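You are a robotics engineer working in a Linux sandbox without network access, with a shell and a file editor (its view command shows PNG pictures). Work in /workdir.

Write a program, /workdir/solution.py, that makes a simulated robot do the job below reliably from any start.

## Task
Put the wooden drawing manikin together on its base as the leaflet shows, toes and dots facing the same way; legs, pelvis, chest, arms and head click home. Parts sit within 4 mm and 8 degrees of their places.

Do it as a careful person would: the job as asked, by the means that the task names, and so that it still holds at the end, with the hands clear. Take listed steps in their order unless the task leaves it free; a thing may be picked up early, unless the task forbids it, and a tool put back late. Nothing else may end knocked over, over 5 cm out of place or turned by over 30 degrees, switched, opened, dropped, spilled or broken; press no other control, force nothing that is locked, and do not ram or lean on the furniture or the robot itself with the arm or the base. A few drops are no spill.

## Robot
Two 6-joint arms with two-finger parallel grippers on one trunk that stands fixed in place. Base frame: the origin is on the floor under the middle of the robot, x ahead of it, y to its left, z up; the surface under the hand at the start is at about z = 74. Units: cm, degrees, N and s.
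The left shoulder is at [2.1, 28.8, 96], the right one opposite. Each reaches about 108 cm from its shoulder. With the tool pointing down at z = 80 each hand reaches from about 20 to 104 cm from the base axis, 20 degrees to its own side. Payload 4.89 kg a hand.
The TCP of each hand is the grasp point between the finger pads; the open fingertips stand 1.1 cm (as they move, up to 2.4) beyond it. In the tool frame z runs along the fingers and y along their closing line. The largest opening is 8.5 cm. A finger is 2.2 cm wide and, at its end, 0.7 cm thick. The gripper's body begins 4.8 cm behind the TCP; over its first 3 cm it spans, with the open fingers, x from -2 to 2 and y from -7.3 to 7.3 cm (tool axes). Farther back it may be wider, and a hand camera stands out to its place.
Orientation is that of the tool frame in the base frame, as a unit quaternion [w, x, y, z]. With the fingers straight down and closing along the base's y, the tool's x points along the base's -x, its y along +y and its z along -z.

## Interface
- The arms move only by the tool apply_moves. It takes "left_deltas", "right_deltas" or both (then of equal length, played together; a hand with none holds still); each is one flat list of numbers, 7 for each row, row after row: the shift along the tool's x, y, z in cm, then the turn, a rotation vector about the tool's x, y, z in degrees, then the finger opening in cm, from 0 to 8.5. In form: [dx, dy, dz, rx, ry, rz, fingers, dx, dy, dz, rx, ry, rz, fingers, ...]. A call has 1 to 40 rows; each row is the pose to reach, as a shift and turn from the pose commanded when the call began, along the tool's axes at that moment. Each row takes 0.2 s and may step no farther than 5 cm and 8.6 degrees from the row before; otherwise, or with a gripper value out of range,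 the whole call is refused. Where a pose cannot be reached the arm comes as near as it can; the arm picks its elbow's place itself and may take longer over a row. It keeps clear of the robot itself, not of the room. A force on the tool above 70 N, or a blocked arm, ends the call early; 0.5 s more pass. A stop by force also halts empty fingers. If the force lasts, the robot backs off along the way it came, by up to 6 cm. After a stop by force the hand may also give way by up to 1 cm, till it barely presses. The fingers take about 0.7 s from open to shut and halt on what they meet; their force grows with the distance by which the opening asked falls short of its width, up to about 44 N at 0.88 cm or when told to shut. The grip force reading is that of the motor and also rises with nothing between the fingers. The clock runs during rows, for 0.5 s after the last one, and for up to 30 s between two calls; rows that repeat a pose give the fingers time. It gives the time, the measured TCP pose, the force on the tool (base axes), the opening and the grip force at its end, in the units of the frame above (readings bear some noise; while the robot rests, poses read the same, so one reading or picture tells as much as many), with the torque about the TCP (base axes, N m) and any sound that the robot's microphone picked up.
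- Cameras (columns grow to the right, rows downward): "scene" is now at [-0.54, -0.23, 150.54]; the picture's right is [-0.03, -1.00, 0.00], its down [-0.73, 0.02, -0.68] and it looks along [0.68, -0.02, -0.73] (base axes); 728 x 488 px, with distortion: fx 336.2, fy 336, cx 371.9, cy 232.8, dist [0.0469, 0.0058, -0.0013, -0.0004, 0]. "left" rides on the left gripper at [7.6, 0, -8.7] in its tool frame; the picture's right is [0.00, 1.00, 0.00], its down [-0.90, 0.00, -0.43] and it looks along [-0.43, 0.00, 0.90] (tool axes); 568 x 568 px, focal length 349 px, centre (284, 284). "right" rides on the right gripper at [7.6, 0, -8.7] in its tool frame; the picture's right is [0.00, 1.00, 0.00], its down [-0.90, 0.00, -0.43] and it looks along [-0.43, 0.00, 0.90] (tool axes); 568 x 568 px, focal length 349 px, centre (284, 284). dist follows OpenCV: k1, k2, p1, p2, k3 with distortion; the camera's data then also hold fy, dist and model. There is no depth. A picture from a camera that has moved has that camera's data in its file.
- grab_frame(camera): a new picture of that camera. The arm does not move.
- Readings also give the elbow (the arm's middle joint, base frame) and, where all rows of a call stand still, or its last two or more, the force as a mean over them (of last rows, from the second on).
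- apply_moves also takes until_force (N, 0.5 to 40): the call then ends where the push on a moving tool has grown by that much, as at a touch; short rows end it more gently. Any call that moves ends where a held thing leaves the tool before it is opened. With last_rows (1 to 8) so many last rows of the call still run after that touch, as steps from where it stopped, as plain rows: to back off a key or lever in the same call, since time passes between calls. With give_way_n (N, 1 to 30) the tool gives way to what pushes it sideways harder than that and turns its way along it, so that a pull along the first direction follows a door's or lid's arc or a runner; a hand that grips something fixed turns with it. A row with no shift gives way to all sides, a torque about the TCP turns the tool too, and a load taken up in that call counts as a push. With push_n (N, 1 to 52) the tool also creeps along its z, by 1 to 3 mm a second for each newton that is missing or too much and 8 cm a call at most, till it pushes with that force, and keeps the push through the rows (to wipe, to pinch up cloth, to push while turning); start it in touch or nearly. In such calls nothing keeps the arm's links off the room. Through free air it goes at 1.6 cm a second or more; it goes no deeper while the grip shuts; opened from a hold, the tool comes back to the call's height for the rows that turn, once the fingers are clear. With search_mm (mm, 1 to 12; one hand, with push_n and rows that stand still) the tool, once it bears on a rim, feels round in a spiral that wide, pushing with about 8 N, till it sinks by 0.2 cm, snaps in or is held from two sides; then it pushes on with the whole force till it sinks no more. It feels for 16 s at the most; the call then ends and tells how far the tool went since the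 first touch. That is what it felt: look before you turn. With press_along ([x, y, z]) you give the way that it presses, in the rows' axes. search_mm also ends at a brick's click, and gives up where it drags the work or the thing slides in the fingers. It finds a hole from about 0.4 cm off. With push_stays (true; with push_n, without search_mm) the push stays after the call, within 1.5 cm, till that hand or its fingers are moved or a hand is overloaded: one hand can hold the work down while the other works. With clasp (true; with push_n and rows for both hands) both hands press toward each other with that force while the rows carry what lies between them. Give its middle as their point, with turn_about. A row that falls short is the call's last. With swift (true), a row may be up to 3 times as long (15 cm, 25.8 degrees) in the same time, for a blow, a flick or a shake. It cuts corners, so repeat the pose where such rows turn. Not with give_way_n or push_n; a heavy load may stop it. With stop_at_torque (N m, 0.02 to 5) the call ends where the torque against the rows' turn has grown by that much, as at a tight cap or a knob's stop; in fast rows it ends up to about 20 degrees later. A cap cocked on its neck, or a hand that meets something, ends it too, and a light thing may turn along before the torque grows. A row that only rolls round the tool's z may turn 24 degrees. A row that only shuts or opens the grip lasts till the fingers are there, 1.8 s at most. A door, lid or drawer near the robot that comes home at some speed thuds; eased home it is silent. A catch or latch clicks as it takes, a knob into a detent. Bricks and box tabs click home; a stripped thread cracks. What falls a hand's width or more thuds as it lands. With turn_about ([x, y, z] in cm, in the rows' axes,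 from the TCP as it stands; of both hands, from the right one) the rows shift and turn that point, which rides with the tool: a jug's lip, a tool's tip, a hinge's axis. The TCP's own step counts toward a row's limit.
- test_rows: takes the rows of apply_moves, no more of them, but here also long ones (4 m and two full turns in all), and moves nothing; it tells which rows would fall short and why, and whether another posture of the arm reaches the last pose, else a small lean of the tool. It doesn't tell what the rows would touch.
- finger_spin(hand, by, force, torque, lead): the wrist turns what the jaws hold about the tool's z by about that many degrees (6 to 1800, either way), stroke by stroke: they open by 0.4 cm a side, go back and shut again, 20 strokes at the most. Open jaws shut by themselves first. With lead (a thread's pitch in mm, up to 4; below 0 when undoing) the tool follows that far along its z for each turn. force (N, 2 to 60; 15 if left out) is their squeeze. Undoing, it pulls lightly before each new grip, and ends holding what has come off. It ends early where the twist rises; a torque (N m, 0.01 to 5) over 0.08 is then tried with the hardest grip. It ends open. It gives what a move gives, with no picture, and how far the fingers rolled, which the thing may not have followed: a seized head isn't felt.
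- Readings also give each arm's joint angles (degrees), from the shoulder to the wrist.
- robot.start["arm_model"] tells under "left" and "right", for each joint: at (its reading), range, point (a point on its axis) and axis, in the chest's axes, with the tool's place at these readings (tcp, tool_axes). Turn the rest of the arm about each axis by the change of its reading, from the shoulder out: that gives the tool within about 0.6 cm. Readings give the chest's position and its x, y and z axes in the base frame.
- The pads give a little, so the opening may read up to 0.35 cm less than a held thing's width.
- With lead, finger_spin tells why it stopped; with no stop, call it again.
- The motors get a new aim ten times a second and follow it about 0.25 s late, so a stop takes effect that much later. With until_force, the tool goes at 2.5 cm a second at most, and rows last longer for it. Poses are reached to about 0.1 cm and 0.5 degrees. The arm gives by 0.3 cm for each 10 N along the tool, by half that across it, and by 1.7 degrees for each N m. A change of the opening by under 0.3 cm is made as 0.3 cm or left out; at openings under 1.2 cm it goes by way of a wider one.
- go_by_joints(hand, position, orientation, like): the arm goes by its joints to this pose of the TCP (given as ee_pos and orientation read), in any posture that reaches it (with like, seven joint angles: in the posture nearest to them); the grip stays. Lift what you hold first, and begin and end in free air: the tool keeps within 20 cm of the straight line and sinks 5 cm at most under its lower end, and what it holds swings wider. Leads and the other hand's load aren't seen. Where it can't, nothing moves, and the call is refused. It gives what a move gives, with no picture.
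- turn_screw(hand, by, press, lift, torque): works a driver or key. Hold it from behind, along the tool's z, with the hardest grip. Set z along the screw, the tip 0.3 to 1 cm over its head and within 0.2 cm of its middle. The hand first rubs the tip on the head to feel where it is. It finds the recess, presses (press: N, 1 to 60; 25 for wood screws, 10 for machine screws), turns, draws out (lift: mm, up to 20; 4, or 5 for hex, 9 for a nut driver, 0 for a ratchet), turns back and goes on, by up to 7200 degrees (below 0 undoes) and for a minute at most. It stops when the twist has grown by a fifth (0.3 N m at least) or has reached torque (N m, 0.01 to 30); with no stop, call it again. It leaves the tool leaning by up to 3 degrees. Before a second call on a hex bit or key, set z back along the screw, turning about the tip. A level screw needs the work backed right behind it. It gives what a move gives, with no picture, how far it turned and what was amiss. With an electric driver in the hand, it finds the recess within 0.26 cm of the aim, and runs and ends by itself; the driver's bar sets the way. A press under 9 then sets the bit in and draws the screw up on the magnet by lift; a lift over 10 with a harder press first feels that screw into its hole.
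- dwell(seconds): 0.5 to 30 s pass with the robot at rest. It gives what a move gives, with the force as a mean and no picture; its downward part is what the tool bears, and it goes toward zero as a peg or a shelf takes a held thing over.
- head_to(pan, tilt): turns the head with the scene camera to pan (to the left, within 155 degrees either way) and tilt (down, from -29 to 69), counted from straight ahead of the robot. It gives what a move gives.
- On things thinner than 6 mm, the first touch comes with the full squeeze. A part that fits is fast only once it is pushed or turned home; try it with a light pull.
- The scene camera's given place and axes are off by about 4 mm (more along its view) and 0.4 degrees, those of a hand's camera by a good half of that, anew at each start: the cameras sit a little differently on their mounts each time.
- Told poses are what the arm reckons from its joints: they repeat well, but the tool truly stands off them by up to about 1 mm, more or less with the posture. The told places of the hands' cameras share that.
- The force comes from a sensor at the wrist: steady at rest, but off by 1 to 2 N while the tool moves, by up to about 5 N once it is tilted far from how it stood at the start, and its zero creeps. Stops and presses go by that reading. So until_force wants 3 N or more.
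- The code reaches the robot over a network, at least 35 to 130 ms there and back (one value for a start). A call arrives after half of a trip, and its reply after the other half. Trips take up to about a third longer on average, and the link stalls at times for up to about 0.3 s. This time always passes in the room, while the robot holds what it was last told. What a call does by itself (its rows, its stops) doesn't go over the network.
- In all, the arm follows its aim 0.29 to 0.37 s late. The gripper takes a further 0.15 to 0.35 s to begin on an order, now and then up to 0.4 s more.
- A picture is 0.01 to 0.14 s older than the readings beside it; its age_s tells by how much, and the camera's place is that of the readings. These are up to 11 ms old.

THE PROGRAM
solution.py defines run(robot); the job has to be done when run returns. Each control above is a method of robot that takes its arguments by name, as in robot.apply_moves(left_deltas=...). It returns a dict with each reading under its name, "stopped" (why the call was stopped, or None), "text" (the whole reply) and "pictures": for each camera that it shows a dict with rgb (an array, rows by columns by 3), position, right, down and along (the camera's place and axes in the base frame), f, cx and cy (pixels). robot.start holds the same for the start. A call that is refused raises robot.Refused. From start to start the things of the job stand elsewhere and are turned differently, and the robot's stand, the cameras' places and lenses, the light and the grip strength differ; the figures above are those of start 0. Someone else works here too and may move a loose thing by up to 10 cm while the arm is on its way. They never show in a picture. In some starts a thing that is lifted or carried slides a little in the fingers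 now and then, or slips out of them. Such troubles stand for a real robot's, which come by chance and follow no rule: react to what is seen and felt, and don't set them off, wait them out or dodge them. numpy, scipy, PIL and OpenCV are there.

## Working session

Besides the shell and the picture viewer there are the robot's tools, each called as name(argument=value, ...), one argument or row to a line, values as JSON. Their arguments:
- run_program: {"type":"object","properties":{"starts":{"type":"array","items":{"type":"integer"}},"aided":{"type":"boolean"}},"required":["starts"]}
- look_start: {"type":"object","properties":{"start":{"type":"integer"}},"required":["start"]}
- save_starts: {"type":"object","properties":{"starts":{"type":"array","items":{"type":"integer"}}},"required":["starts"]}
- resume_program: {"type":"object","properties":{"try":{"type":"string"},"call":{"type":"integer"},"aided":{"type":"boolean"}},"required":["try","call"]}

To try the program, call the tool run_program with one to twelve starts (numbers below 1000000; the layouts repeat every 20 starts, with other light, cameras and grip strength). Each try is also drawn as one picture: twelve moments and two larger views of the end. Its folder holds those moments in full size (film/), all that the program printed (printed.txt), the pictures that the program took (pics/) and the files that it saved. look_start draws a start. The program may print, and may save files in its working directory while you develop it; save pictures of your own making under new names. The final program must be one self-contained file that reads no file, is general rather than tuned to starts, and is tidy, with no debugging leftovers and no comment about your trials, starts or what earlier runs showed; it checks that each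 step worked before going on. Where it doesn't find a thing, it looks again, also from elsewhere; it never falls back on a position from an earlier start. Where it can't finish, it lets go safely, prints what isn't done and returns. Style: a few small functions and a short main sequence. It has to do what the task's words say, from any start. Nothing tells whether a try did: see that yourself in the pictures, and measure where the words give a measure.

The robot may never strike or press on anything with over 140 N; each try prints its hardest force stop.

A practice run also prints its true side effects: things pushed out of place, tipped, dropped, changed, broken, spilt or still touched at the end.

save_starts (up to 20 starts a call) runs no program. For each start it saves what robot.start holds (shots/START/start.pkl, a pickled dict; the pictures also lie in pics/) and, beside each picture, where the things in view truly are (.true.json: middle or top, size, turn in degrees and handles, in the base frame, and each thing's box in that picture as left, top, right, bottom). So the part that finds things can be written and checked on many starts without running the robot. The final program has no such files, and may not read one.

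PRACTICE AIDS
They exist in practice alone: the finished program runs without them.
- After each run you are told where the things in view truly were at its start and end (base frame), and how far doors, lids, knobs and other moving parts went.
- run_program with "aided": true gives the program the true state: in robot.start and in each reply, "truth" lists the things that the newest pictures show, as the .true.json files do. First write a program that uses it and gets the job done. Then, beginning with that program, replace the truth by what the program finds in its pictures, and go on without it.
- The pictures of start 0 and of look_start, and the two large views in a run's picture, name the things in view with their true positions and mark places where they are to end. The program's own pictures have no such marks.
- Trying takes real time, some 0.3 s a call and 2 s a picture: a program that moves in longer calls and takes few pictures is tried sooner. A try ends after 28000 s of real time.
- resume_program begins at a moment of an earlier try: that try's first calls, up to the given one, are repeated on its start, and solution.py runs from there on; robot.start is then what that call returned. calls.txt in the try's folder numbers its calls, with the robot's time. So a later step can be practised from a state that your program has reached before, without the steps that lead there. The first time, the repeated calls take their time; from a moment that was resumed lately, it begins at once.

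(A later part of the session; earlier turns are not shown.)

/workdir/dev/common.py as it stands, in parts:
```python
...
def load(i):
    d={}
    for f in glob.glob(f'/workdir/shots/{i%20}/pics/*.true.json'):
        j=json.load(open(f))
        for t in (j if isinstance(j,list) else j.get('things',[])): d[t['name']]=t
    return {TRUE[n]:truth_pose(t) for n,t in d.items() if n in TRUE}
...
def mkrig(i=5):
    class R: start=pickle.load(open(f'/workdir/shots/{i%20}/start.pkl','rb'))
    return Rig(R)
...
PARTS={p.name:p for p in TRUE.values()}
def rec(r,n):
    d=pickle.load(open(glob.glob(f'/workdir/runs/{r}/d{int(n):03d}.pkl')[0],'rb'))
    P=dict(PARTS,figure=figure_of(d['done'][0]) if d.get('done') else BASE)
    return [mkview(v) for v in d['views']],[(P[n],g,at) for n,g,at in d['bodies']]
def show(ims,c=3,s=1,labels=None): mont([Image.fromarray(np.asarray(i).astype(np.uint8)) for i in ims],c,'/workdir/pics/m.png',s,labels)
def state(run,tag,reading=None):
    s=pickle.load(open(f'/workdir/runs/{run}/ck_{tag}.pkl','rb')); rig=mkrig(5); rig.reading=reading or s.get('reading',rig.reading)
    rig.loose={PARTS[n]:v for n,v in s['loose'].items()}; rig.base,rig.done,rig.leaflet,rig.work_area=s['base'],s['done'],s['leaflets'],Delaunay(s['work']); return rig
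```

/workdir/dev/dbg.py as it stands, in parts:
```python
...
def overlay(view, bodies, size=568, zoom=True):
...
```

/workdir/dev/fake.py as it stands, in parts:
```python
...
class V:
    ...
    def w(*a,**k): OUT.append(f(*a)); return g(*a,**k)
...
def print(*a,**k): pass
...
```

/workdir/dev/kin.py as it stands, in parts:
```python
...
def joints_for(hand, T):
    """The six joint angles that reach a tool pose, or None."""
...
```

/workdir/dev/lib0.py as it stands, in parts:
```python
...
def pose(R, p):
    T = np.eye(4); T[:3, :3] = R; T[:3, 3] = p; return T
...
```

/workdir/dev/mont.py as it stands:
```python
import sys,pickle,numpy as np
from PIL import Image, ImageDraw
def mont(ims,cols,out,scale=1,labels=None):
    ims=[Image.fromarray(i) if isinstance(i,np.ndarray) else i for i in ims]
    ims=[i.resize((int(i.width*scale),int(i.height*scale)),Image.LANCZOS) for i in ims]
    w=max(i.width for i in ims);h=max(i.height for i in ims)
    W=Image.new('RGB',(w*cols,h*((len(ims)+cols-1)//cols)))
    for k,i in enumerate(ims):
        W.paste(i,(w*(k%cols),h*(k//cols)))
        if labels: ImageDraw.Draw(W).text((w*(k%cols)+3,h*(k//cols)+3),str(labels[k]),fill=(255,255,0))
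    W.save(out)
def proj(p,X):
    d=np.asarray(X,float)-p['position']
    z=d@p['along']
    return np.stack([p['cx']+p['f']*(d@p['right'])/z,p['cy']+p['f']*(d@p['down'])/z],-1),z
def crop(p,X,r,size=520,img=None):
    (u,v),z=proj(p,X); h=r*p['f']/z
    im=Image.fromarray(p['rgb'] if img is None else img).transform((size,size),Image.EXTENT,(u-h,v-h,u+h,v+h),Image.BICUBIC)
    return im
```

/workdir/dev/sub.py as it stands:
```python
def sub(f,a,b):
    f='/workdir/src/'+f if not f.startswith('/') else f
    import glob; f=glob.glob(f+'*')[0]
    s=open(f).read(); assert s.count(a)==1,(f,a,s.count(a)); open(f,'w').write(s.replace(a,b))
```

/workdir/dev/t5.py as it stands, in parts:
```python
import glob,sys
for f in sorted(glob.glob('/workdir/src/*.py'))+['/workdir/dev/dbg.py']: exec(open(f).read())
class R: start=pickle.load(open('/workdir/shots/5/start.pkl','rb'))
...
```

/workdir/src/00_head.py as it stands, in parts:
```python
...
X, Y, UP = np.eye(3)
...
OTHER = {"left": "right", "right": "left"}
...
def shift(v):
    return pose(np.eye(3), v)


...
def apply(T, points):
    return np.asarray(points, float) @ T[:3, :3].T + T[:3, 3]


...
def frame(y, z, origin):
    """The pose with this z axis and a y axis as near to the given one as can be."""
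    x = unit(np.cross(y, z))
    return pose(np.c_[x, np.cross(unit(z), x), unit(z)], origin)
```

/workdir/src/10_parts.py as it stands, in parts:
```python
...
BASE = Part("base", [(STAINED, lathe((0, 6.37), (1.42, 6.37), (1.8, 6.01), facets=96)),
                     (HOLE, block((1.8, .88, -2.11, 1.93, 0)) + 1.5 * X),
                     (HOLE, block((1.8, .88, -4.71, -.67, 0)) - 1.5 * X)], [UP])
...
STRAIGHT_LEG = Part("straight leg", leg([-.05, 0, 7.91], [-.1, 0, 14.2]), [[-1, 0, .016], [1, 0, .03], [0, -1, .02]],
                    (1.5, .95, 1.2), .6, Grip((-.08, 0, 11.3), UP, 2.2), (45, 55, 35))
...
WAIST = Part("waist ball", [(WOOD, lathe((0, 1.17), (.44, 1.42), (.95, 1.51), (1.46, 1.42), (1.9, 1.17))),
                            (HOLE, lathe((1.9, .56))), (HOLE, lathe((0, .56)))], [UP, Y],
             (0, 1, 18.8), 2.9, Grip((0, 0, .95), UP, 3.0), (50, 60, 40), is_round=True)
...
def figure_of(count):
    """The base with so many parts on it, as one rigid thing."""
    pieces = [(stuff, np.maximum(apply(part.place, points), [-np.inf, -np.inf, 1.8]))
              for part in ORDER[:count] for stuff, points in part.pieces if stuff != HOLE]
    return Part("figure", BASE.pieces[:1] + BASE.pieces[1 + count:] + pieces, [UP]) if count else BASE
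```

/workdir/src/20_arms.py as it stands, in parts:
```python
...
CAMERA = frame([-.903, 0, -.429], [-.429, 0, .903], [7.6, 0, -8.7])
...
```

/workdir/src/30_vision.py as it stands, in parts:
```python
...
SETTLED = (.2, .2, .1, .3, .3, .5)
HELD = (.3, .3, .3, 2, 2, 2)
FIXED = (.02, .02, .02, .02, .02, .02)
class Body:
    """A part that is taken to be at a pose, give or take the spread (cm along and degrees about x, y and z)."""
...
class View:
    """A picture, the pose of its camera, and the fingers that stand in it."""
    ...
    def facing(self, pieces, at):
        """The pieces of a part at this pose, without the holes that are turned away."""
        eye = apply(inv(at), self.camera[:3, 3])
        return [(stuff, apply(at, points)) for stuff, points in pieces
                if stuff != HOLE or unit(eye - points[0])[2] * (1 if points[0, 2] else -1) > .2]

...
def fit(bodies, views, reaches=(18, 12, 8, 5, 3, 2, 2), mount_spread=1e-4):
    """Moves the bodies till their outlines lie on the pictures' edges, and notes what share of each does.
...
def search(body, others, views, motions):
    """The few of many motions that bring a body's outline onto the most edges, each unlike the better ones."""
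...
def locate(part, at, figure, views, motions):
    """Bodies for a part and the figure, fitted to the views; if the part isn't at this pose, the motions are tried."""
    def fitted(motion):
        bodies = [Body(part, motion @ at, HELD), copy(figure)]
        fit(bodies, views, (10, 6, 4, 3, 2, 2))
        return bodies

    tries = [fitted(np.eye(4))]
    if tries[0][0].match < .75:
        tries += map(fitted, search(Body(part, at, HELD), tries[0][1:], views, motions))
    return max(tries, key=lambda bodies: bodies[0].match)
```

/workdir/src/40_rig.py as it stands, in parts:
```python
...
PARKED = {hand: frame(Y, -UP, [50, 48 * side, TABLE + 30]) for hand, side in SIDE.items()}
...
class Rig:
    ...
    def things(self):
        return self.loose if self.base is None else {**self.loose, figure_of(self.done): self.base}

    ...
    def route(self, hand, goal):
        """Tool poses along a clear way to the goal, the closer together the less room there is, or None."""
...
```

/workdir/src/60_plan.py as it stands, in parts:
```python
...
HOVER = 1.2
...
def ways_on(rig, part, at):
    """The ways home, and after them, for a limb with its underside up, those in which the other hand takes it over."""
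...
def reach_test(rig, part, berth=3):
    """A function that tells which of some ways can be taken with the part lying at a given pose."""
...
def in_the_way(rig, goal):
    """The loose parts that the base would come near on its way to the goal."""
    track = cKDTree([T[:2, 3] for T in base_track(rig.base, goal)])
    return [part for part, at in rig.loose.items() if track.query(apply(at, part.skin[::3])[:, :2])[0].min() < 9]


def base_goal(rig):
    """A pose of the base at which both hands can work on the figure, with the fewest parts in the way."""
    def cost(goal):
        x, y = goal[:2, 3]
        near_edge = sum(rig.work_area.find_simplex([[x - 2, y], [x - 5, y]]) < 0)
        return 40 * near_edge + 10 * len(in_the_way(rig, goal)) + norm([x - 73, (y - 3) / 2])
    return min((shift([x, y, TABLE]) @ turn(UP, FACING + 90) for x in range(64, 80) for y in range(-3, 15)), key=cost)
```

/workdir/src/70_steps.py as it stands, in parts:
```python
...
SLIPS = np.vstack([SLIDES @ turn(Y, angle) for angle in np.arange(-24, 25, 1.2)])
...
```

View /workdir/pics/m.png

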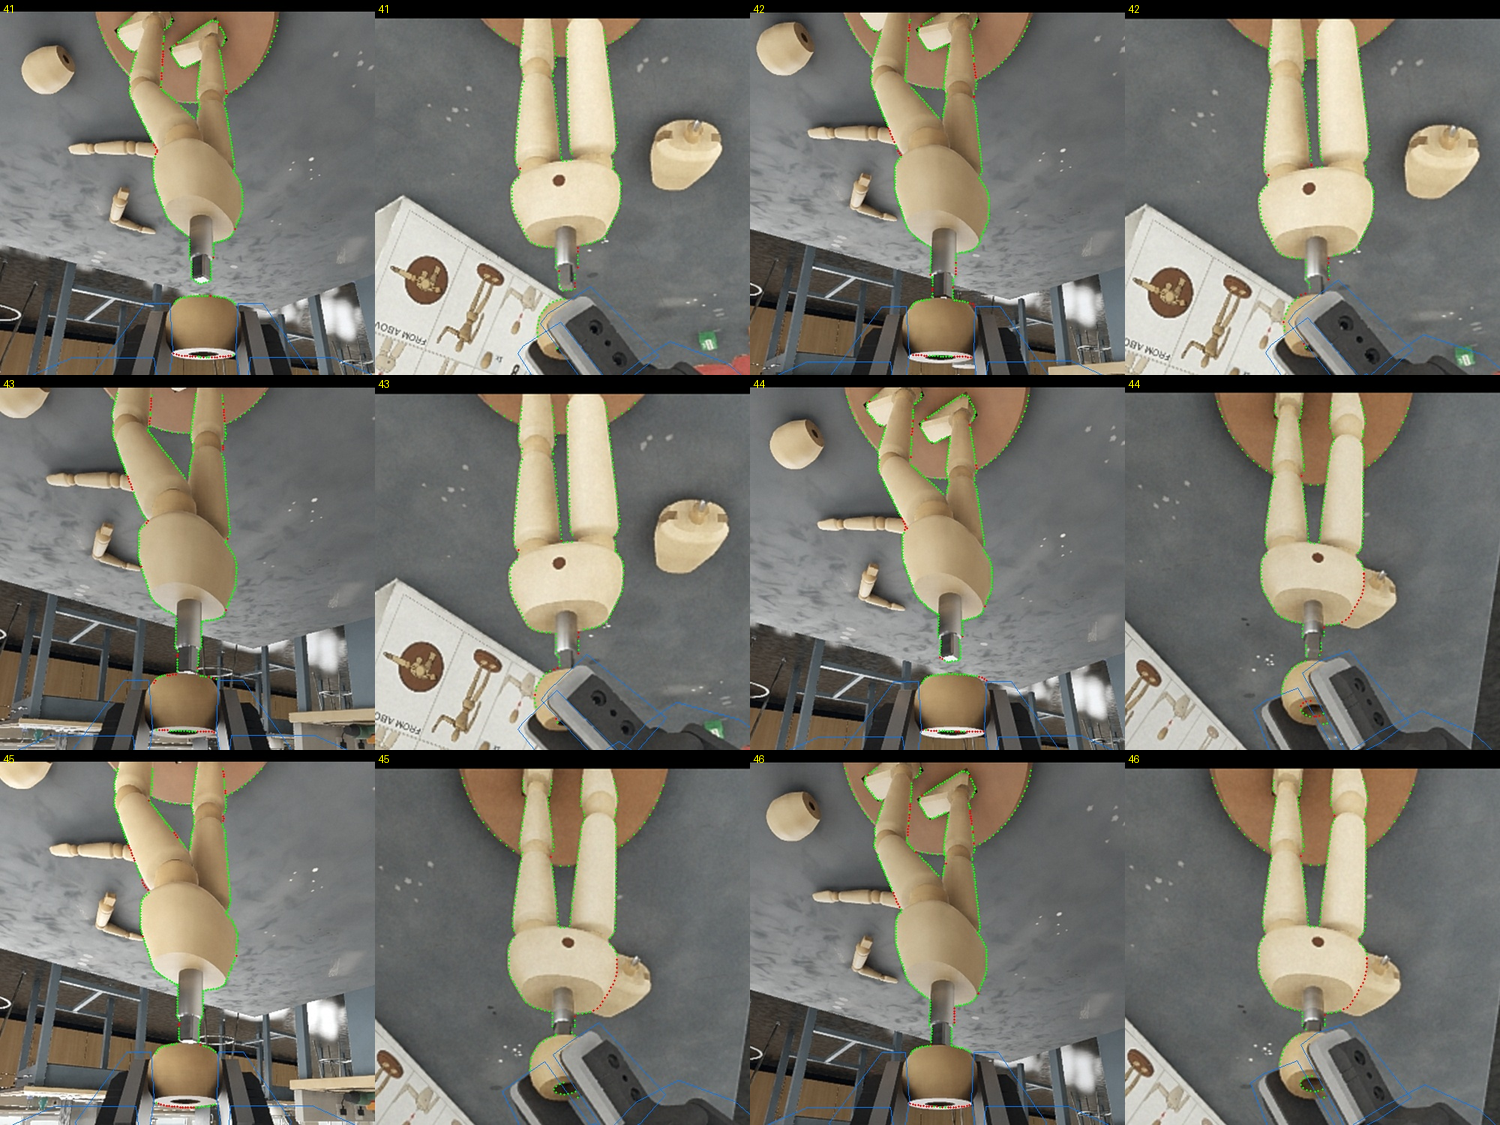

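```bash
cd /workdir && grep -E " (15[0-9]|16[0-9]|17[0-5])\.[0-9]" runs/048_start128/calls.txt | tr '\n' ';'; head -12 runs/048_start128/log.txt | cut -c1-150; cd dev; cat > t20.py <<'EOF'
from common import *
rig=state('048_start128','straight_leg'); part=STRAIGHT_LEG
print({p.name:apply(at,p.middle).round(1) for p,at in rig.loose.items()}, rig.base[:3,3])
views,bodies=rec('048_start128',6); at=bodies[0][2]; rig.loose[part]=at
way=next(reach_test(rig,part)(ways_on(rig,part,at),at)); print(way.hand, way.taker is not None)
T=shift(5*UP)@at@way.hold
q=Rotation.from_matrix(T[:3,:3]).as_quat(); h=way.hand
rig.reading[h+'_orientation']=np.r_[q[3],q[:3]]; rig.reading[h+'_ee_pos']=T[:3,3]; rig.reading[h+'_joint angles']=np.insert(joints_for(h,T),2,0)
o=OTHER[h]; rig.reading[o+'_joint angles']=np.insert(joints_for(o,PARKED[o]),2,0); rig.reading[h+'_gripper_width']=2.1
del rig.loose[part]; rig.held[h]=part,inv(way.hold)
hover = rig.base @ part.place @ shift([1.5 * np.sign(part.place[0, 3]), 0, part.entry + HOVER])
for T in rig.route(h,hover@way.hold):
    A=T@inv(way.hold); s=apply(A,part.skin); print(apply(A,part.middle).round(1),'low %.1f'%(s[:,2].min()-74),A[:3,2].round(2))
EOF
python3 t20.py
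```

```text
59 151.4 s apply_moves;60 153.3 s apply_moves;61 156.0 s apply_moves;62 156.1 s grab_frame;63 160.8 s apply_moves;64 162.4 s dwell;65 166.5 s apply_moves;66 169.2 s apply_moves;67 169.3 s grab_frame;68 171.8 s apply_moves;69 171.9 s grab_frame;70 173.7 s apply_moves;71 173.7 s grab_frame;0 survey head m=0.00 d=[-0.00 0.00 -0.00 | 0.0 -0.0 0.0] 0.00 0.00 0.00 0.00 0.00 0.00 0.00 0.00 
1 base base m=0.99 d=[-0.29 -0.04 -0.00 | -0.0 -0.0 -0.4] 
base gripped t 62.7 [ 77.89 -20.23  77.26] F [-0.5, 0.6, 0.2] T [-0.08, -0.01, 0.03] w 4.08 g 31.0 stop  {}
2 base base m=0.98 d=[0.26 0.03 -0.00 | 0.0 -0.0 -0.3] 
3 calibrate base m=0.95 d=[-0.25 -0.01 -0.00 | 0.0 -0.0 0.2] [0.01 -0.14 0.52 | -0.0 -0.2 -0.1]
4 calibrate base m=0.94 d=[-0.01 -0.02 0.03 | 0.0 0.0 -0.1] [0.24 -0.01 -0.22 | 0.2 -0.1 -0.1]
===== straight leg robot time 125.5 cpu 29
5 examine straight leg m=0.96 d=[-0.02 -0.00 0.02 | -0.4 -0.1 -0.0] 0.96 0.96 0.84 0.77 0.71 0.96 0.96 0.96 0.86 0.76 0.63 0.96 0.96 0.92 0.62 0.59 0.
6 before grip straight leg m=0.88 d=[-0.01 -0.02 -0.00 | -0.2 -0.5 0.3] 
gripped t 153.3 [ 71.41 -42.97  76.71] F [3.3, 0.3, -0.3] T [-0.02, 0.38, 0.33] w 2.07 g 39.5 stop  {}
7 held straight leg m=0.80 d=[-0.01 0.07 -0.13 | 1.5 0.9 -0.4] 0.40 [-0.17 -0.01 0.19 | -0.5 1.7 0.2]
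Trouble: the straight leg is no longer in the fingers
{'bent leg': array([69.1, 15.4, 75.1]), 'chest': array([82.6,  8.6, 75.8]), 'head': array([ 65.9, -23.2,  75.5]), 'straight arm': array([87.6, 18.9, 74.7]), 'bent arm': array([ 89.7, -42.2,  74.7]), 'pelvis': array([98.9, -8. , 75.2])} [73.989 -0.975 74.059]
right False
[ 68.3 -38.8  80.7] low 4.9 [ 0.65 -0.75  0.12]
[ 68.6 -37.5  81.4] low 4.8 [ 0.69 -0.69  0.22]
[ 68.9 -36.2  82. ] low 4.7 [ 0.71 -0.63  0.32]
[ 69.3 -34.8  82.7] low 4.6 [ 0.72 -0.56  0.41]
[ 69.8 -33.5  83.4] low 4.6 [ 0.71 -0.49  0.51]
[ 70.3 -32.1  84.1] low 4.7 [ 0.69 -0.42  0.59]
[ 70.9 -30.6  85. ] low 4.9 [ 0.65 -0.35  0.68]
[ 71.5 -29.3  85.7] low 5.2 [ 0.6  -0.28  0.74]
[ 72.1 -28.   86.5] low 5.6 [ 0.55 -0.23  0.81]
[ 72.9 -26.4  87.5] low 6.2 [ 0.47 -0.17  0.87]
[ 73.7 -24.7  88.6] low 6.9 [ 0.38 -0.11  0.92]
[ 74.5 -22.9  89.7] low 7.9 [ 0.28 -0.07  0.96]
[ 75.4 -21.1  90.9] low 9.0 [ 0.17 -0.03  0.98]
[ 76.3 -19.1  92.2] low 10.3 [ 0.06 -0.01  1.  ]
[ 76.7 -18.1  92.9] low 11.1 [0. 0. 1.]
[ 76.7 -14.7  91.2] low 9.3 [ 0. -0.  1.]
[ 76.7 -11.3  89.5] low 7.6 [ 0.01 -0.    1.  ]
[76.7 -7.9 87.8] low 5.9 [ 0.01 -0.    1.  ]
[76.7 -4.5 86.1] low 4.3 [ 0. -0.  1.]
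[76.7 -2.6 85.2] low 3.3 [ 0. -0.  1.]
[76.7 -2.1 84.9] low 3.1 [0. 0. 1.]
```

View /workdir/runs/048_start128/film.png

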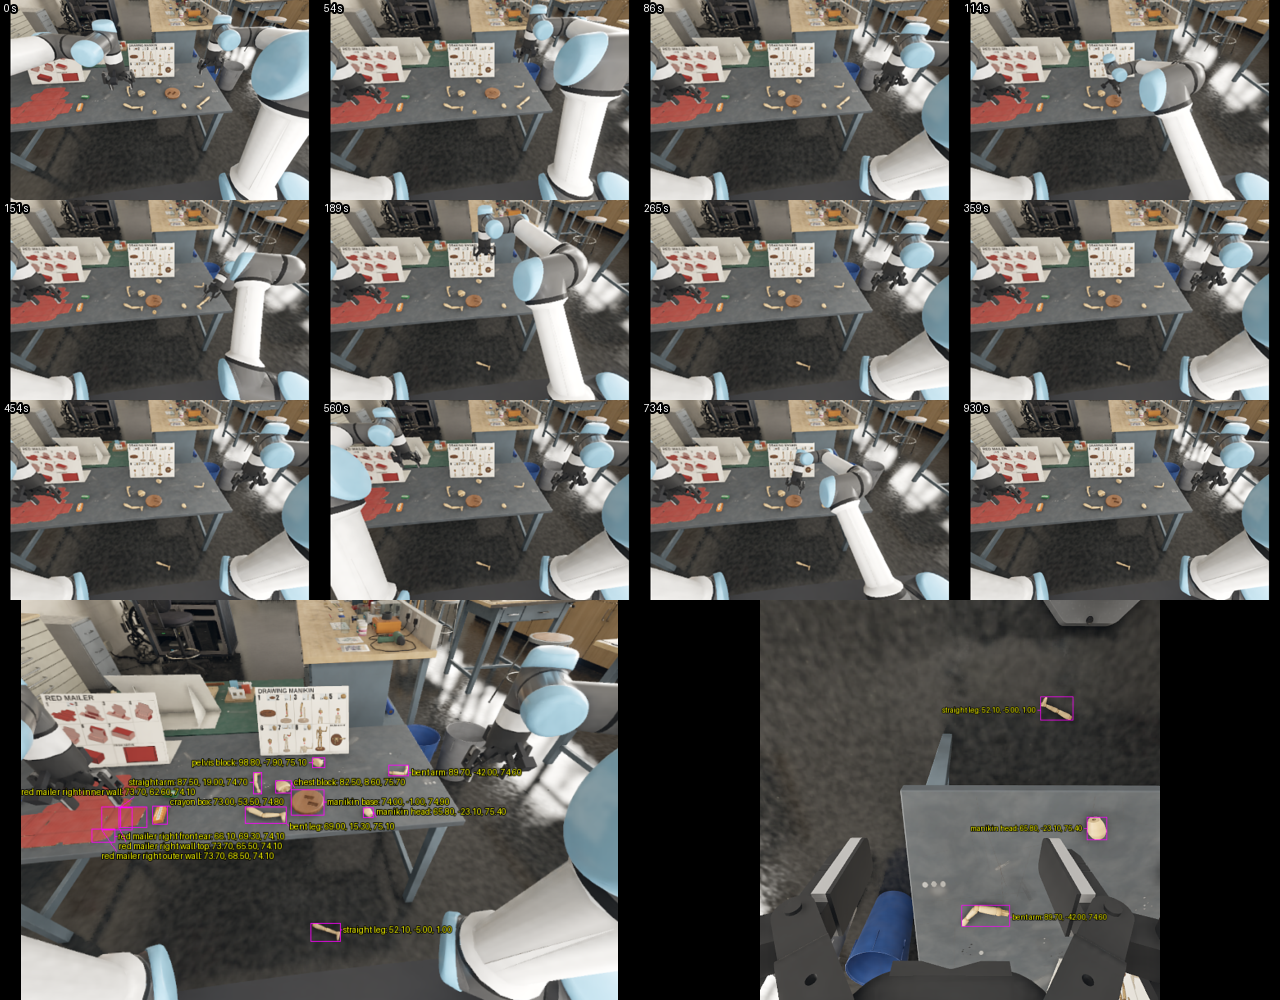

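```bash
cd /workdir && for r in runs/0[1-4]*; do f=$r/printed.txt; [ -f $f ] || continue; hook=$(grep -c -E "class Once|DROP|STATE = " $r/solution.py 2>/dev/null); n=$(grep -c -E "no longer in|slipped|dropped" $f); [ "$n" != 0 ] && echo "$r hook=$hook $(grep -E 'no longer in|slipped|dropped' $f | sed 's/Trouble: the //; s/ is no longer in the fingers//' | cut -c1-30| tr '\n' ',') => $(tail -1 $f | cut -c1-50)"; done; for k in 020 021 022 023 024 025 026 027 028 029 030 031 032 033 034 044 048; do echo -n "$k:$(ls -d runs/${k}_* | wc -l) "; done; cat dev/drop.py | head -30
```

```text
runs/014_start0 hook=0 TROUBLE the pelvis,TROUBLE the straight arm,TROUBLE the straight arm, => TROUBLE the base was not seen
runs/014_start25 hook=0 TROUBLE the bent leg, => TROUBLE not seen: bent leg
runs/016_start4 hook=0 straight leg, => <run_path>.Trouble: the right hand did not arrive:
runs/016_start7 hook=0 head, => Not done: the head is not on
runs/016_start9 hook=0 bent arm, => Not done: the head is not on
runs/025_start61 hook=0 pelvis, => The manikin is together.
runs/027_start40 hook=1 straight leg,chest, => Not done: the bent arm is not on; the straight arm
runs/028_start40 hook=1 bent leg, => The manikin is together.
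runs/028_start68 hook=1 waist ball, => Not done: the chest is not on; the bent arm is not
runs/034_start81 hook=1 chest, => Not done: the chest is not on; the bent arm is not
runs/034_start84 hook=1 chest, => Not done: the straight arm is not on; the head is 
runs/037_start60 hook=0 bent leg, => Not done: the straight leg is not on; the bent leg
runs/038_start60 hook=1 straight leg,straight leg,waist ball, => Not done: the straight arm is not on; the head is 
runs/039_start62 hook=1 bent arm,bent arm, => Not done: the bent arm is not on; the straight arm
runs/044_start100 hook=0 straight leg,bent arm, => The manikin is together.
runs/044_start102 hook=0 pelvis,pelvis, => The manikin is together.
runs/044_start103 hook=0 waist ball, => The manikin is together.
runs/048_start124 hook=0 straight leg, => The manikin is together.
runs/048_start127 hook=0 head, => The manikin is together.
runs/048_start128 hook=0 straight leg, => Not done: the straight leg is not on; the bent leg
020:1 021:1 022:1 023:1 024:1 025:6 026:1 027:4 028:6 029:1 030:1 031:1 032:1 033:1 034:6 044:10 048:10 # forced drops, once for each part, over the figure
_dropped, _line_up = set(), line_up
def line_up(rig, way, aside):
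    part = rig.held[way.hand][0]
    if part not in _dropped:
        _dropped.add(part)
        rng = np.random.default_rng(int(abs(rig.robot.start['left_ee_pos'][0]) * 100) + len(_dropped) + int(rig.robot.start['pictures']['left']['rgb'].sum()))
        r = rng.choice([0, 2, 4]) if not part.is_round else 0
        rig.nudge(way.hand, .5 * UP * (r > 0))
        rig.nudge(way.hand, -r * unit(rig.tool(way.hand)[:3, 2] * [1, 1, 0]), step=.5)
        print('FORCED DROP', part.name, r)
        rig.set_fingers(way.hand, rig.opening(way.hand) + 1)
        rig.set_fingers(way.hand, 0)
        rig.nudge(way.hand, r * unit(rig.tool(way.hand)[:3, 2] * [1, 1, 0]), step=.5)
    return _line_up(rig, way, aside)
```

```bash
cd /workdir && cat > dev/t21.py <<'EOF'
from common import *
import os,re
for r in sys.argv[1:]:
    L=open(f'/workdir/runs/{r}/log.txt').read().split('\n'); calls=[l.split() for l in open(f'/workdir/runs/{r}/calls.txt')]
    for i,l in enumerate(L):
        if 'no longer' in l:
            name=l[13:l.index(' is no')]; p=PARTS[name]
            g=[x for x in L[:i] if x.startswith(('gripped','took'))][-1]; t=float(g.split()[2])
            cs=[(float(c[1])-t,c[3][0]) for c in calls if t<float(c[1])<t+40]; k=[c[1] for c in cs].index('d') if 'd' in [c[1] for c in cs] else 6
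            n=int([x for x in L[i:] if re.match(r'\d+ survey',x)][0].split()[0])
            d=pickle.load(open(f'/workdir/runs/{r}/d{n:03d}.pkl','rb'))
            pos={nm:apply(at,PARTS.get(nm,BASE).middle).round(0) for nm,_,at in d['bodies']}
            print(r,name,'from',g[g.index('['):g.index(']')+1],' '.join('%.1f%s'%c for c in cs[:k+1]),'-> lands',pos.get(name),'base',pos.get('figure',pos.get('base'))[:2])
EOF
cd dev; python3 t21.py 025_start61 037_start60 038_start60 039_start62 044_start100 044_start102 044_start103 048_start124 048_start127 048_start128; cat ../runs/037_start60/printed.txt | cut -c1-100 | head
```

```text
025_start61 pelvis from [77.61 -7.12 76.19] 2.6a 2.7g 4.4a 8.5a 11.1a 13.6a 13.6g -> lands [84.  5. 75.] base [97. -5.]
037_start60 bent leg from [62.72 12.97 76.6 ] 2.7a 2.7g 5.9a 7.5d -> lands [ 64. -18.  75.] base [67.  0.]
038_start60 straight leg from [ 60.66 -32.38  76.67] 2.7a 2.7g 5.9a 7.4d -> lands [ 78. -23.  76.] base [73.  3.]
038_start60 straight leg from [69.24 -9.74 76.77] 2.7a 2.8g 5.3a 6.9d -> lands [75. -8. 75.] base [73.  3.]
038_start60 waist ball from [89.12 17.89 76.59] 2.7a 2.8g 4.9a 6.5d -> lands [89. 27. 76.] base [73.  3.]
039_start62 bent arm from [ 80.05 -28.76  76.66] 1.7a 3.2d -> lands [ 83. -27.  75.] base [73.  3.]
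039_start62 bent arm from [ 79.71 -28.36  76.73] 2.7a 2.7g 4.1a 5.7d -> lands [ 78. -33.  75.] base [73.  3.]
044_start100 straight leg from [ 60.75 -32.33  76.78] 2.7a 2.8g 7.9a 9.6d -> lands [70.  1. 75.] base [73.  3.]
044_start100 bent arm from [ 67.21 -33.43  76.72] 2.0a 3.7d -> lands [ 71. -33.  75.] base [73.  3.]
044_start102 pelvis from [ 92.63 -17.52  76.43] 2.7a 2.8g 4.6a 6.1d -> lands [ 89. -27.  75.] base [73.  3.]
044_start102 pelvis from [78.34 18.69 76.41] 2.8a 2.9g 5.4a 7.0d -> lands [85. 30. 75.] base [73.  3.]
044_start103 waist ball from [76.92 37.37 76.64] 2.7a 2.8g 4.8a 6.4d -> lands [77. 33. 75.] base [73.  3.]
048_start124 straight leg from [ 66.25 -28.08  76.73] 2.6a 2.7g 4.2a 5.7d -> lands [ 67. -23.  75.] base [73.  3.]
048_start127 head from [ 86.31 -15.3   76.43] 2.8a 2.8g 4.8a 6.4d -> lands [ 98. -16.  75.] base [73.  3.]
048_start128 straight leg from [ 71.41 -42.97  76.71] 2.7a 2.8g 7.5a 9.1d -> lands None base [74. -1.]
Trouble: the straight leg is not in its place
Trouble: the base is not where it was
Trouble: the bent leg is no longer in the fingers
Trouble: the straight leg is not in its place
Trouble: the base is not where it was
Not done: the straight leg is not on; the bent leg is not on; the pelvis is not on; the waist ball i
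```

```bash
cd /workdir && awk '/===== waist/{f=1} /===== chest/{f=0} f' runs/048_start121/log.txt | grep -E "^(touch|Trouble|   sits|[0-9]+ left)" | cut -c1-100; for r in runs/048_* runs/044_*; do awk -v r=$r '/===== waist/{f=1} /===== chest/{f=0} f&&/^touch/{printf "%s ", $2} f&&/ held /{printf "%s ", $5} END{print r}' $r/log.txt | cut -c1-200; done
```

```text
touch h=1.94 t 616.5 [77.45  4.61 97.33] F [0.0, -1.7, 0.0] T [0.05, -0.05, 0.14] w 2.96 g 30.7 stop
touch h=0.68 t 625.6 [77.46  4.71 96.07] F [1.2, -1.0, 0.3] T [0.08, -0.02, 0.11] w 2.93 g 30.6 stop
Trouble: the waist ball could not be lined up
touch h=1.94 t 755.1 [77.44  4.62 97.38] F [0.4, -1.9, 0.1] T [0.08, 0.0, 0.12] w 2.96 g 30.3 stop s
touch h=0.65 t 764.2 [77.43  4.76 96.09] F [0.5, -1.0, 0.4] T [0.14, 0.0, 0.12] w 2.96 g 30.7 stop s
Trouble: the waist ball could not be lined up
touch h=1.91 t 895.4 [77.41  4.65 97.32] F [0.8, -2.0, 0.4] T [0.1, 0.05, 0.07] w 2.96 g 30.9 stop s
touch h=0.68 t 904.5 [77.45  4.7  96.09] F [0.6, -0.7, -0.5] T [0.08, -0.04, 0.12] w 2.96 g 31.1 sto
Trouble: the waist ball could not be lined up
Trouble: the waist ball could not be lined up
touch h=0.00 t 1139.1 [77.49  4.41 95.48] F [1.0, -2.0, -0.1] T [0.05, -0.02, 0.08] w 2.96 g 30.5 st
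94 left waist ball m=0.96 d=[-0.02 0.00 -0.01 | 0.0 0.2 0.1] 0.91 
   sits [-0.01 -0.05 0.01 | 0.0 0.3 0.7] [77.68 2.80 74.10 | 0.0 -0.1 -24.5]
m=1.00 m=0.72 m=0.71 m=0.71 m=0.68 m=0.77 m=0.70 h=0.03 runs/048_start120
m=1.00 m=0.65 m=0.65 m=0.63 h=1.94 h=0.68 m=0.61 m=0.75 m=0.62 m=0.64 m=0.77 m=0.64 m=1.00 m=0.73 m=0.60 m=0.53 h=1.94 h=0.65 m=0.68 m=0.68 m=0.81 m=0.66 m=0.65 m=0.64 m=1.00 m=0.63 m=0.57 m=0.62 m=0.
m=0.94 m=0.77 m=0.76 h=0.03 runs/048_start122
m=1.00 m=0.97 m=0.97 h=0.04 runs/048_start123
m=0.97 m=0.97 m=0.97 h=0.01 runs/048_start124
m=1.00 m=0.98 m=0.99 h=0.00 runs/048_start125
m=0.82 m=0.82 m=0.85 h=-0.03 runs/048_start126
m=0.75 m=0.85 m=0.82 h=0.00 runs/048_start127
runs/048_start128
m=1.00 m=0.99 m=0.99 h=0.02 runs/048_start129
m=0.92 m=0.98 m=0.96 h=0.04 runs/044_start100
m=0.96 m=0.85 m=0.81 h=0.00 runs/044_start101
m=0.77 m=0.88 m=0.60 m=0.55 m=0.54 m=0.85 m=0.65 h=0.00 runs/044_start102
m=0.77 m=0.96 m=0.68 m=0.70 h=0.02 runs/044_start103
m=0.82 m=0.91 m=0.92 h=0.02 runs/044_start104
m=0.94 m=0.90 m=0.96 h=0.01 runs/044_start105
m=0.96 m=0.93 m=1.00 h=-0.01 runs/044_start106
m=1.00 m=0.90 m=0.90 h=0.02 runs/044_start107
m=0.90 m=0.96 m=0.91 h=-0.02 runs/044_start108
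m=0.93 m=0.82 m=0.84 h=0.05 runs/044_start109
```

```bash
cd /workdir && for r in 048_start120 044_start102; do awk '/===== waist/{f=1} /===== chest/{f=0} f' runs/$r/log.txt | grep -E "held|off" | cut -c1-120; done; cd dev; cat > t22.py <<'EOF'
from common import *
ims=[];labs=[]
for r in ['048_start120','044_start102','044_start103','048_start122','048_start125','048_start121']:
    fs=[f for f in sorted(glob.glob(f'/workdir/runs/{r}/d*.pkl')) if (d:=pickle.load(open(f,'rb')))['tag']=='held' and d['bodies'][0][0]=='waist ball' and len(d['views'])==2]
    views,bs=rec(r,fs[1][-7:-4])
    for v in views: ims.append(overlay(v,[Body(WAIST,bs[0][2],FIXED)],330)); labs.append(r)
show(ims,4,1,labs)
EOF
python3 t22.py
```

```text
42 held waist ball m=1.00 d=[0.14 0.07 -0.04 | 0.0 -0.5 -0.0] 0.00 [-0.07 0.06 0.12 | 0.0 -0.5 0.0]
43 held waist ball m=0.72 d=[0.01 -0.00 -0.09 | 3.1 1.4 -0.2] 0.88 [-0.05 -0.01 0.09 | -0.5 3.3 0.6]
   off [0.01 0.01 0.78 | 3.5 -0.8 0.1]
44 held waist ball m=0.71 d=[0.03 -0.14 -0.04 | -0.2 -0.9 0.1] 0.91 [0.11 -0.08 -0.04 | -0.4 -4.3 0.3]
   off [-0.05 -0.07 -0.02 | -4.0 -0.6 0.3]
45 held waist ball m=0.71 d=[0.08 0.07 -0.03 | 3.9 0.9 0.2] 0.92 [-0.10 0.05 0.04 | -1.6 3.6 0.8]
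   off [0.08 0.04 -0.10 | 3.8 -1.9 0.4]
46 held waist ball m=0.68 d=[0.00 0.02 -0.08 | 4.6 3.1 -0.3] 0.94 [-0.12 0.01 0.09 | -0.3 5.6 0.2]
   off [0.01 0.12 -0.13 | 5.7 -0.3 -0.1]
47 held waist ball m=0.77 d=[-0.02 -0.13 0.01 | -1.3 1.6 -0.5] 0.94 [0.24 -0.04 -0.09 | 1.6 -9.6 -1.4]
   off [-0.13 -0.26 0.06 | -9.6 1.9 0.1]
48 held waist ball m=0.70 d=[-0.01 0.03 -0.01 | 0.8 1.3 -0.0] 0.91 [-0.02 0.03 -0.01 | 0.4 0.2 -0.4]
   off [-0.04 0.03 -0.03 | 0.2 0.5 0.0]
52 held waist ball m=0.77 d=[0.07 0.48 0.07 | 1.5 0.7 0.2] 0.96 [0.14 -0.00 0.10 | 0.7 9.7 -0.8]
53 held waist ball m=0.88 d=[-0.02 0.03 -0.05 | 0.8 -1.1 0.2] 0.92 [-0.09 -0.05 -0.14 | -1.0 -9.7 1.0]
   off [-0.31 -0.16 1.16 | -6.0 7.4 -0.3]
54 held waist ball m=0.60 d=[0.11 0.04 0.08 | -3.6 -4.4 -0.5] 0.86 [-0.23 0.08 0.18 | -0.8 11.3 1.1]
   off [0.27 0.08 -0.12 | 4.3 -10.2 -0.4]
55 held waist ball m=0.55 d=[-0.00 0.03 -0.00 | 1.9 -2.4 0.1] 0.92 [0.02 -0.07 -0.01 | -1.9 0.0 2.3]
   off [0.06 0.01 -0.03 | -2.5 -1.6 -0.2]
56 held waist ball m=0.54 d=[0.06 -0.04 -0.03 | -1.3 -4.6 -0.2] 0.94 [-0.05 -0.04 0.02 | -1.5 2.2 2.4]
   off [0.10 0.03 -0.03 | -1.2 -3.4 -0.5]
57 held waist ball m=0.85 d=[-0.10 -0.09 -0.03 | -6.2 2.6 -0.9] 0.95 [0.28 0.04 -0.13 | 4.2 -12.7 -4.3]
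   off [-0.35 0.12 0.18 | -1.3 13.8 0.6]
58 held waist ball m=0.65 d=[-0.03 0.00 -0.03 | 0.0 0.7 -0.0] 0.88 [0.02 -0.00 0.01 | 0.4 -0.8 -0.3]
   off [-0.01 0.03 -0.02 | 0.3 0.9 -0.1]
```

View /workdir/pics/m.png

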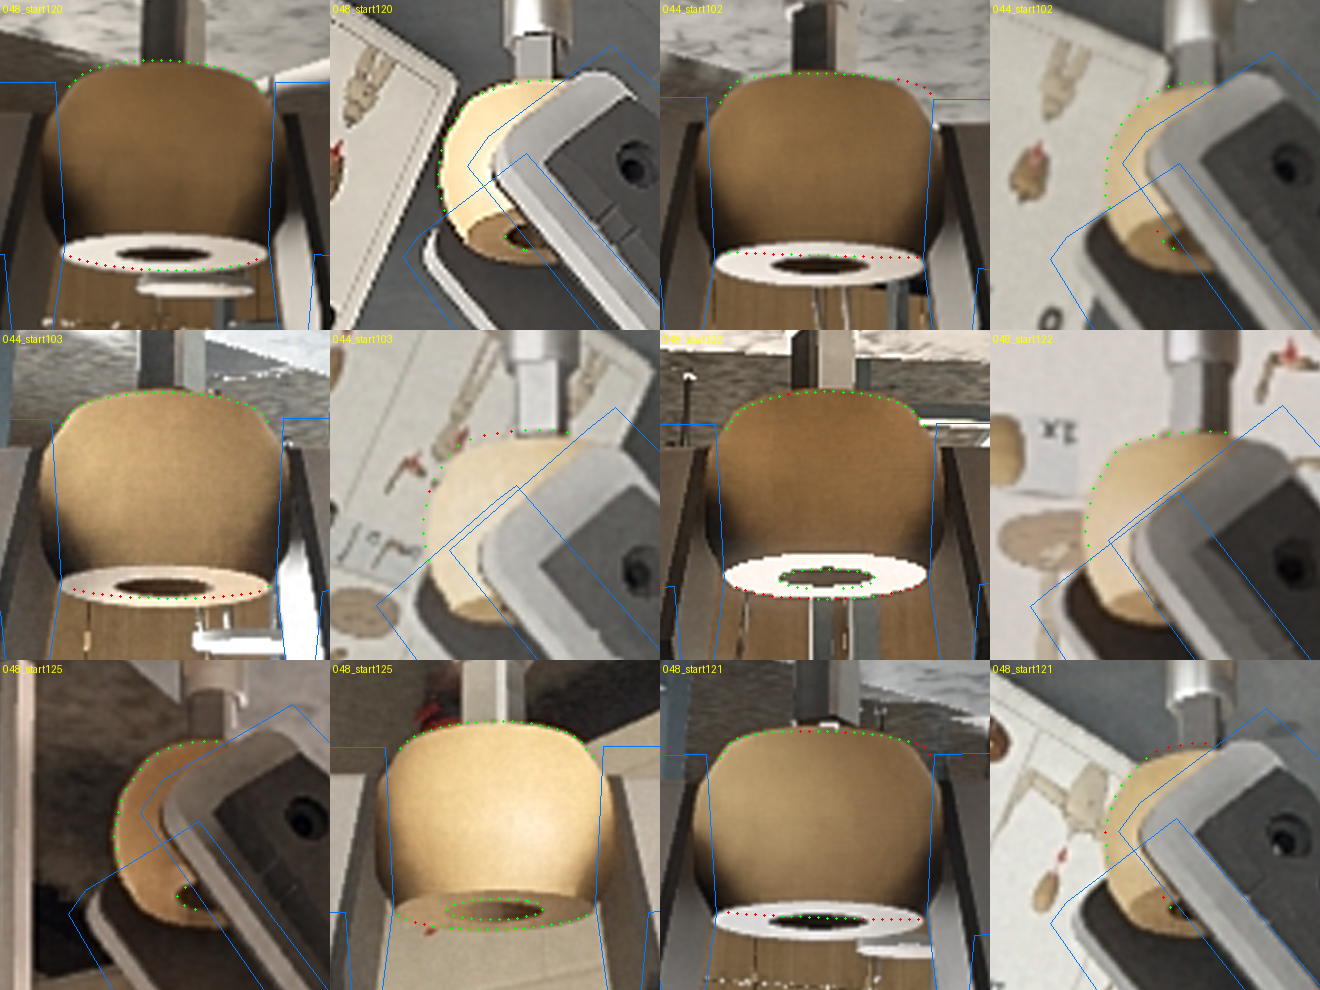

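```bash
cd /workdir/dev && cat > t23.py <<'EOF'
import glob,sys,os
src=''.join(open(f).read() for f in sorted(glob.glob('/workdir/src/*.py')))
V=sys.argv[1]
if 'f' in V: src=src.replace('else -1) > .2]','else -1) > .07]')
if 'h' in V: src=src.replace('key=lambda bodies: bodies[0].match)','key=lambda bodies: bodies[0].match + .1 * (bodies is tries[0]))')
if 'r' in V: src=src.replace('fit(bodies, views, (10, 6, 4, 3, 2, 2))','fit(bodies, views, (10, 6, 4, 3, 2, 2) if part is not WAIST else (4,3,2,2))')
exec(src); exec(open('dbg.py').read())
def mkview(d):
    v=View.__new__(View); v.__dict__.update(d); v.rgb=v.rgb.astype(np.float32); return v
allv=[]
for r in sorted(glob.glob('/workdir/runs/044_*')+glob.glob('/workdir/runs/048_*')):
    out=[]
    ns=[int(l.split()[0]) for l in open(r+'/log.txt') if ' held waist' in l]
    for n in ns:
        d=pickle.load(open(f'{r}/d{n:03d}.pkl','rb')); views=[mkview(v) for v in d['views']]; at=d['bodies'][0][2]
        cam=min(views,key=lambda v:norm((v.camera-at)[:3,3])).camera
        if len(views)==1:
            at=pose(frame(at[:3,1],UP,0)[:3,:3],at[:3,3]) if at[2,2]>.9 else at
            first=cur=inv(cam)@at; out.append('|'); continue
        tool=cam@inv(CAMERA)
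        held,_=locate(WAIST,cam@cur,Body(figure_of(3),d['bodies'][1][2],FIXED),views,tool@SLIPS@inv(tool))
        cur=inv(cam)@held.at; a=np.degrees(np.arccos(min(1,cur[:3,2]@first[:3,2]))); out.append('%.1f/%.0f'%(a,held.match*100)); allv.append(a)
    print(os.path.basename(r),*out)
print(V,'mean %.2f'%np.mean(allv),'>3:',sum(np.array(allv)>3),len(allv))
EOF
(python3 t23.py f > /tmp/f.txt & python3 t23.py fh > /tmp/fh.txt; wait); cat /tmp/f.txt; tail -1 /tmp/fh.txt
```

```text
044_start100 | 1.9/98 2.0/96
044_start101 | 0.7/85 0.6/81
044_start102 | | 0.5/87 0.6/75 0.4/84 0.6/84 0.5/86 0.7/72
044_start103 | | 0.9/83 2.3/70
044_start104 | 2.0/86 2.1/84
044_start105 | 0.2/92 0.1/96
044_start106 | 0.5/93 0.7/100
044_start107 | 0.4/90 0.4/88
044_start108 | 0.6/97 0.8/91
044_start109 | 1.5/82 1.4/83
048_start120 | 0.7/75 1.0/79 1.2/76 1.1/70 1.1/78 0.9/82
048_start121 | 1.3/70 1.6/76 1.8/77 1.2/71 1.4/79 1.8/69 1.7/79 1.1/85 1.5/71 | 1.9/71 1.4/71 0.6/85 0.5/74 7.4/73 1.2/86 0.7/66 0.4/82 0.7/73 | 0.8/68 0.7/77 1.0/79 0.7/77 1.3/74 0.7/75 0.7/83 8.5/67 0.7/84 0.7/73 0.4/84 | 0.8/73 1.0/66 0.9/69 0.1/96 1.0/71 1.1/65 | 0.8/70 0.6/72
048_start122 | 0.4/78 0.1/76
048_start123 | 0.3/97 0.4/97
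048_start124 | 0.4/97 0.7/100
048_start125 | 0.6/97 0.4/97
048_start126 | 0.4/82 0.3/88
048_start127 | 0.5/88 0.8/81
048_start128
048_start129 | 0.3/99 0.1/99
f mean 1.04 >3: 2 81
fh mean 0.84 >3: 0 81
```

```bash
cd /workdir/dev && python3 - <<'EOF'
from sub import sub
sub('30','else -1) > .2]','else -1) > .07]')
sub('30','''    tries = [fitted(np.eye(4))]
    if tries[0][0].match < .75:
        tries += map(fitted, search(Body(part, at, HELD), tries[0][1:], views, motions))
    return max(tries, key=lambda bodies: bodies[0].match)''','''    first = fitted(np.eye(4))
    others = search(Body(part, at, HELD), first[1:], views, motions) if first[0].match < .75 else []
    return max([first, *map(fitted, others)], key=lambda bodies: bodies[0].match + .1 * (bodies is first))''')
sub('10','(50, 60, 40), is_round=True)','(50, 60, 40), is_round=True, snug=.9)')
sub('70','''    for spread in [SETTLED] + [FIXED] * 5:
''','''    for spread, slack in zip([SETTLED] + [FIXED] * 5, (1, 1, 1, 1.5, 2, 3)):
''')
sub('70','if np.all(miss < [.15, 1.5]):','if np.all(miss / slack < [.15, 1.5]):')
sub('60','''        return 40 * near_edge + 10 * len(in_the_way(rig, goal)) + norm([x - 73, (y - 3) / 2])
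''','''        return 40 * near_edge + 10 * len(in_the_way(rig, goal)) + norm([x - best_x, (y - 3) / 2])

    best_x = np.clip(rig.work_area.min_bound[0] + 17, 73, 77)  # a leg that falls over there stays on the table
''')
EOF
cat fake.py | head -70; python3 - <<'EOF'
from common import *
for i in range(10):
    rig=mkrig(i); w=load(i); rig.base=w.pop(BASE); rig.loose=w
    rig.work_area=Delaunay(np.vstack([apply(at, part.skin[::9])[:, :2] for part, at in rig.things().items()]))
    g=base_goal(rig); print(i,len(w),rig.work_area.min_bound[0].round(1),g[:2,3],[p.name for p in in_the_way(rig,g)])
EOF
```

```text
# dry run of the whole plan with a perfect kinematic robot and perfect vision
exec(open('/workdir/dev/common.py').read())
import traceback
class Fake:
    class Refused(Exception): pass
    def __init__(s,i):
        s.start=pickle.load(open(f'/workdir/shots/{i}/start.pkl','rb')); s.r=dict(s.start); s.r['stopped']=None; s.T={h:mkrig(i).tool(h) for h in SIDE}; s.t=0; s.n=0; s.carry=[]
    def apply_moves(s,**k):
        h='left' if 'left_deltas' in k else 'right'; rows=np.reshape(k[h+'_deltas'],(-1,7)); prev=T0=s.T[h]; s.n+=1
        for r in rows:
            T=T0@twist(np.r_[r[:3],np.radians(r[3:6])]); assert np.all(apart(prev,T)<[5,8.6]),apart(prev,T); prev=T; s.t+=.2
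            if h in s.rig.held: p,ih=s.rig.held[h]; s.carry.append((p.name,*apply(T@ih,p.middle)))
        q=joints_for(h,T,-1); assert q is not None,'unreachable'
        s.T[h]=T; x,y,z,w=Rotation.from_matrix(T[:3,:3]).as_quat(); s.t+=.7
        s.r.update({h+'_ee_pos':T[:3,3],h+'_orientation':[w,x,y,z],h+'_joint angles':np.insert(q,2,0),h+'_gripper_width':4 if r[6]==3.5 else r[6] or s.width,'time_s':s.t}); return dict(s.r)
def debug(*a): pass
def say(*a): pass
def checkpoint(*a): pass
class V:
    def __init__(s,c): s.camera=c
Rig.look=lambda s,h: V(s.tool(h)@CAMERA)
def fit(bodies,*a,**k):
    for b in bodies: b.match=1
    return np.eye(4)
def examine(rig,part): rig.robot.width=part.grip.width; close_views(rig,part); rig.loose[part]=shift(UP*max(0,TABLE-apply(rig.loose[part],part.skin)[:,2].min()))@rig.loose[part]
def press(rig,hand,d): rig.nudge(hand,.3*UP); rig.heard="snap"
import os
if os.environ.get('RIM'):
    _n=Counter(); _lower=lower
    def lower(rig,hand):
        p=rig.held[hand][0]; _n[p]+=1
        return p.entry if _n[p]<5 else _lower(rig,hand)
OUT=[]
def wrap(n,f):
    g=globals()[n]
    def w(*a,**k): OUT.append(f(*a)); return g(*a,**k)
    globals()[n]=w
short=lambda p:''.join(w[0] for w in p.name.split()).upper()
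wrap('move_aside',lambda r,p,*a:'mv'+short(p)); wrap('slide_base',lambda *a:'slide')
def obs(rig,way,_):
    c=rig.tool(OTHER[way.hand])@CAMERA; p=rig.held[way.hand][0]; d=(rig.base@p.place@p.joint)[:3,3]+p.entry*UP-c[:3,3]; z=rig.tool(way.hand)[:3,2]
    return '%s:%s%.0f(%.0f/%.0f/%.0f)'%(short(p),way.hand[0],np.degrees(np.arcsin(-z[2])),norm(d),(heading(d)-heading(z)+180)%360-180,np.degrees(np.arcsin(-unit(d)[2])))
wrap('line_up',obs)
LEAF={0:(106.9,12.9,-87),1:(112.1,33.9,-88),2:(108.8,17.1,-71),3:(108,31.9,-93),4:(110.3,25.3,-103),5:(105.2,10.4,-89),6:(105.5,14.6,-78),7:(107,23.5,-88),8:(115.8,-1.9,-94),9:(103.4,24.3,-108)}
_print=print
def print(*a,**k): pass
def dry(i,jitter=None):
    R=Fake(i); rig=R.rig=Rig(R); rig.loose=load(i); OUT.clear(); t=time.time()
    if jitter is not None:
        rng=np.random.default_rng(jitter)
        for p,at in rig.loose.items():
            c=apply(at,p.middle)*[1,1,0]; rig.loose[p]=shift(c)@turn(UP,rng.uniform(-180,180) if p in (BASE,PELVIS,CHEST,HEAD) else rng.uniform(-20,20))@shift(-c)@at
    rig.work_area=Delaunay(np.vstack([apply(at,p.skin[::9])[:,:2] for p,at in rig.loose.items()])); rig.base=rig.loose.pop(BASE)
    x,y,a=LEAF[i]; rig.leaflet=apply(shift([x,y,74])@turn(UP,a+90)@shift(-9.3*X),LEAFLET)
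    try:
        for h in SIDE: rig.park(h)
        build(rig)
        for h in SIDE: rig.park(h)
    except Exception as e: OUT.append('!!! %r '%e+'<'.join(f.name for f in traceback.extract_tb(e.__traceback__)[::-1][:5]))
    C=np.array([c[1:] for c in R.carry] or [[0,0,0]])
    _print(i,jitter,rig.base[:2,3].round(),'cpu',round(time.time()-t),'t',round(R.t),'n',R.n,'minx %.0f (edge %.0f) maxz %.0f'%(C[:,0].min(),rig.work_area.points[:,0].min(),C[:,2].max()),*OUT,flush=True)
    return R
if __name__=='__main__':
    for a in sys.argv[1:]: dry(*map(int,a.split(':')))
0 8 56.9 [73.  3.] []
1 8 67.7 [78.  3.] ['pelvis']
2 8 62.9 [76.  4.] []
3 8 59.8 [77.  3.] []
4 8 62.5 [77.  3.] []
5 8 57.5 [74.  3.] []
6 8 59.9 [78.  5.] []
7 8 57.8 [75.  3.] []
8 8 60.9 [77. -2.] []
9 8 57.6 [75.  3.] []
```

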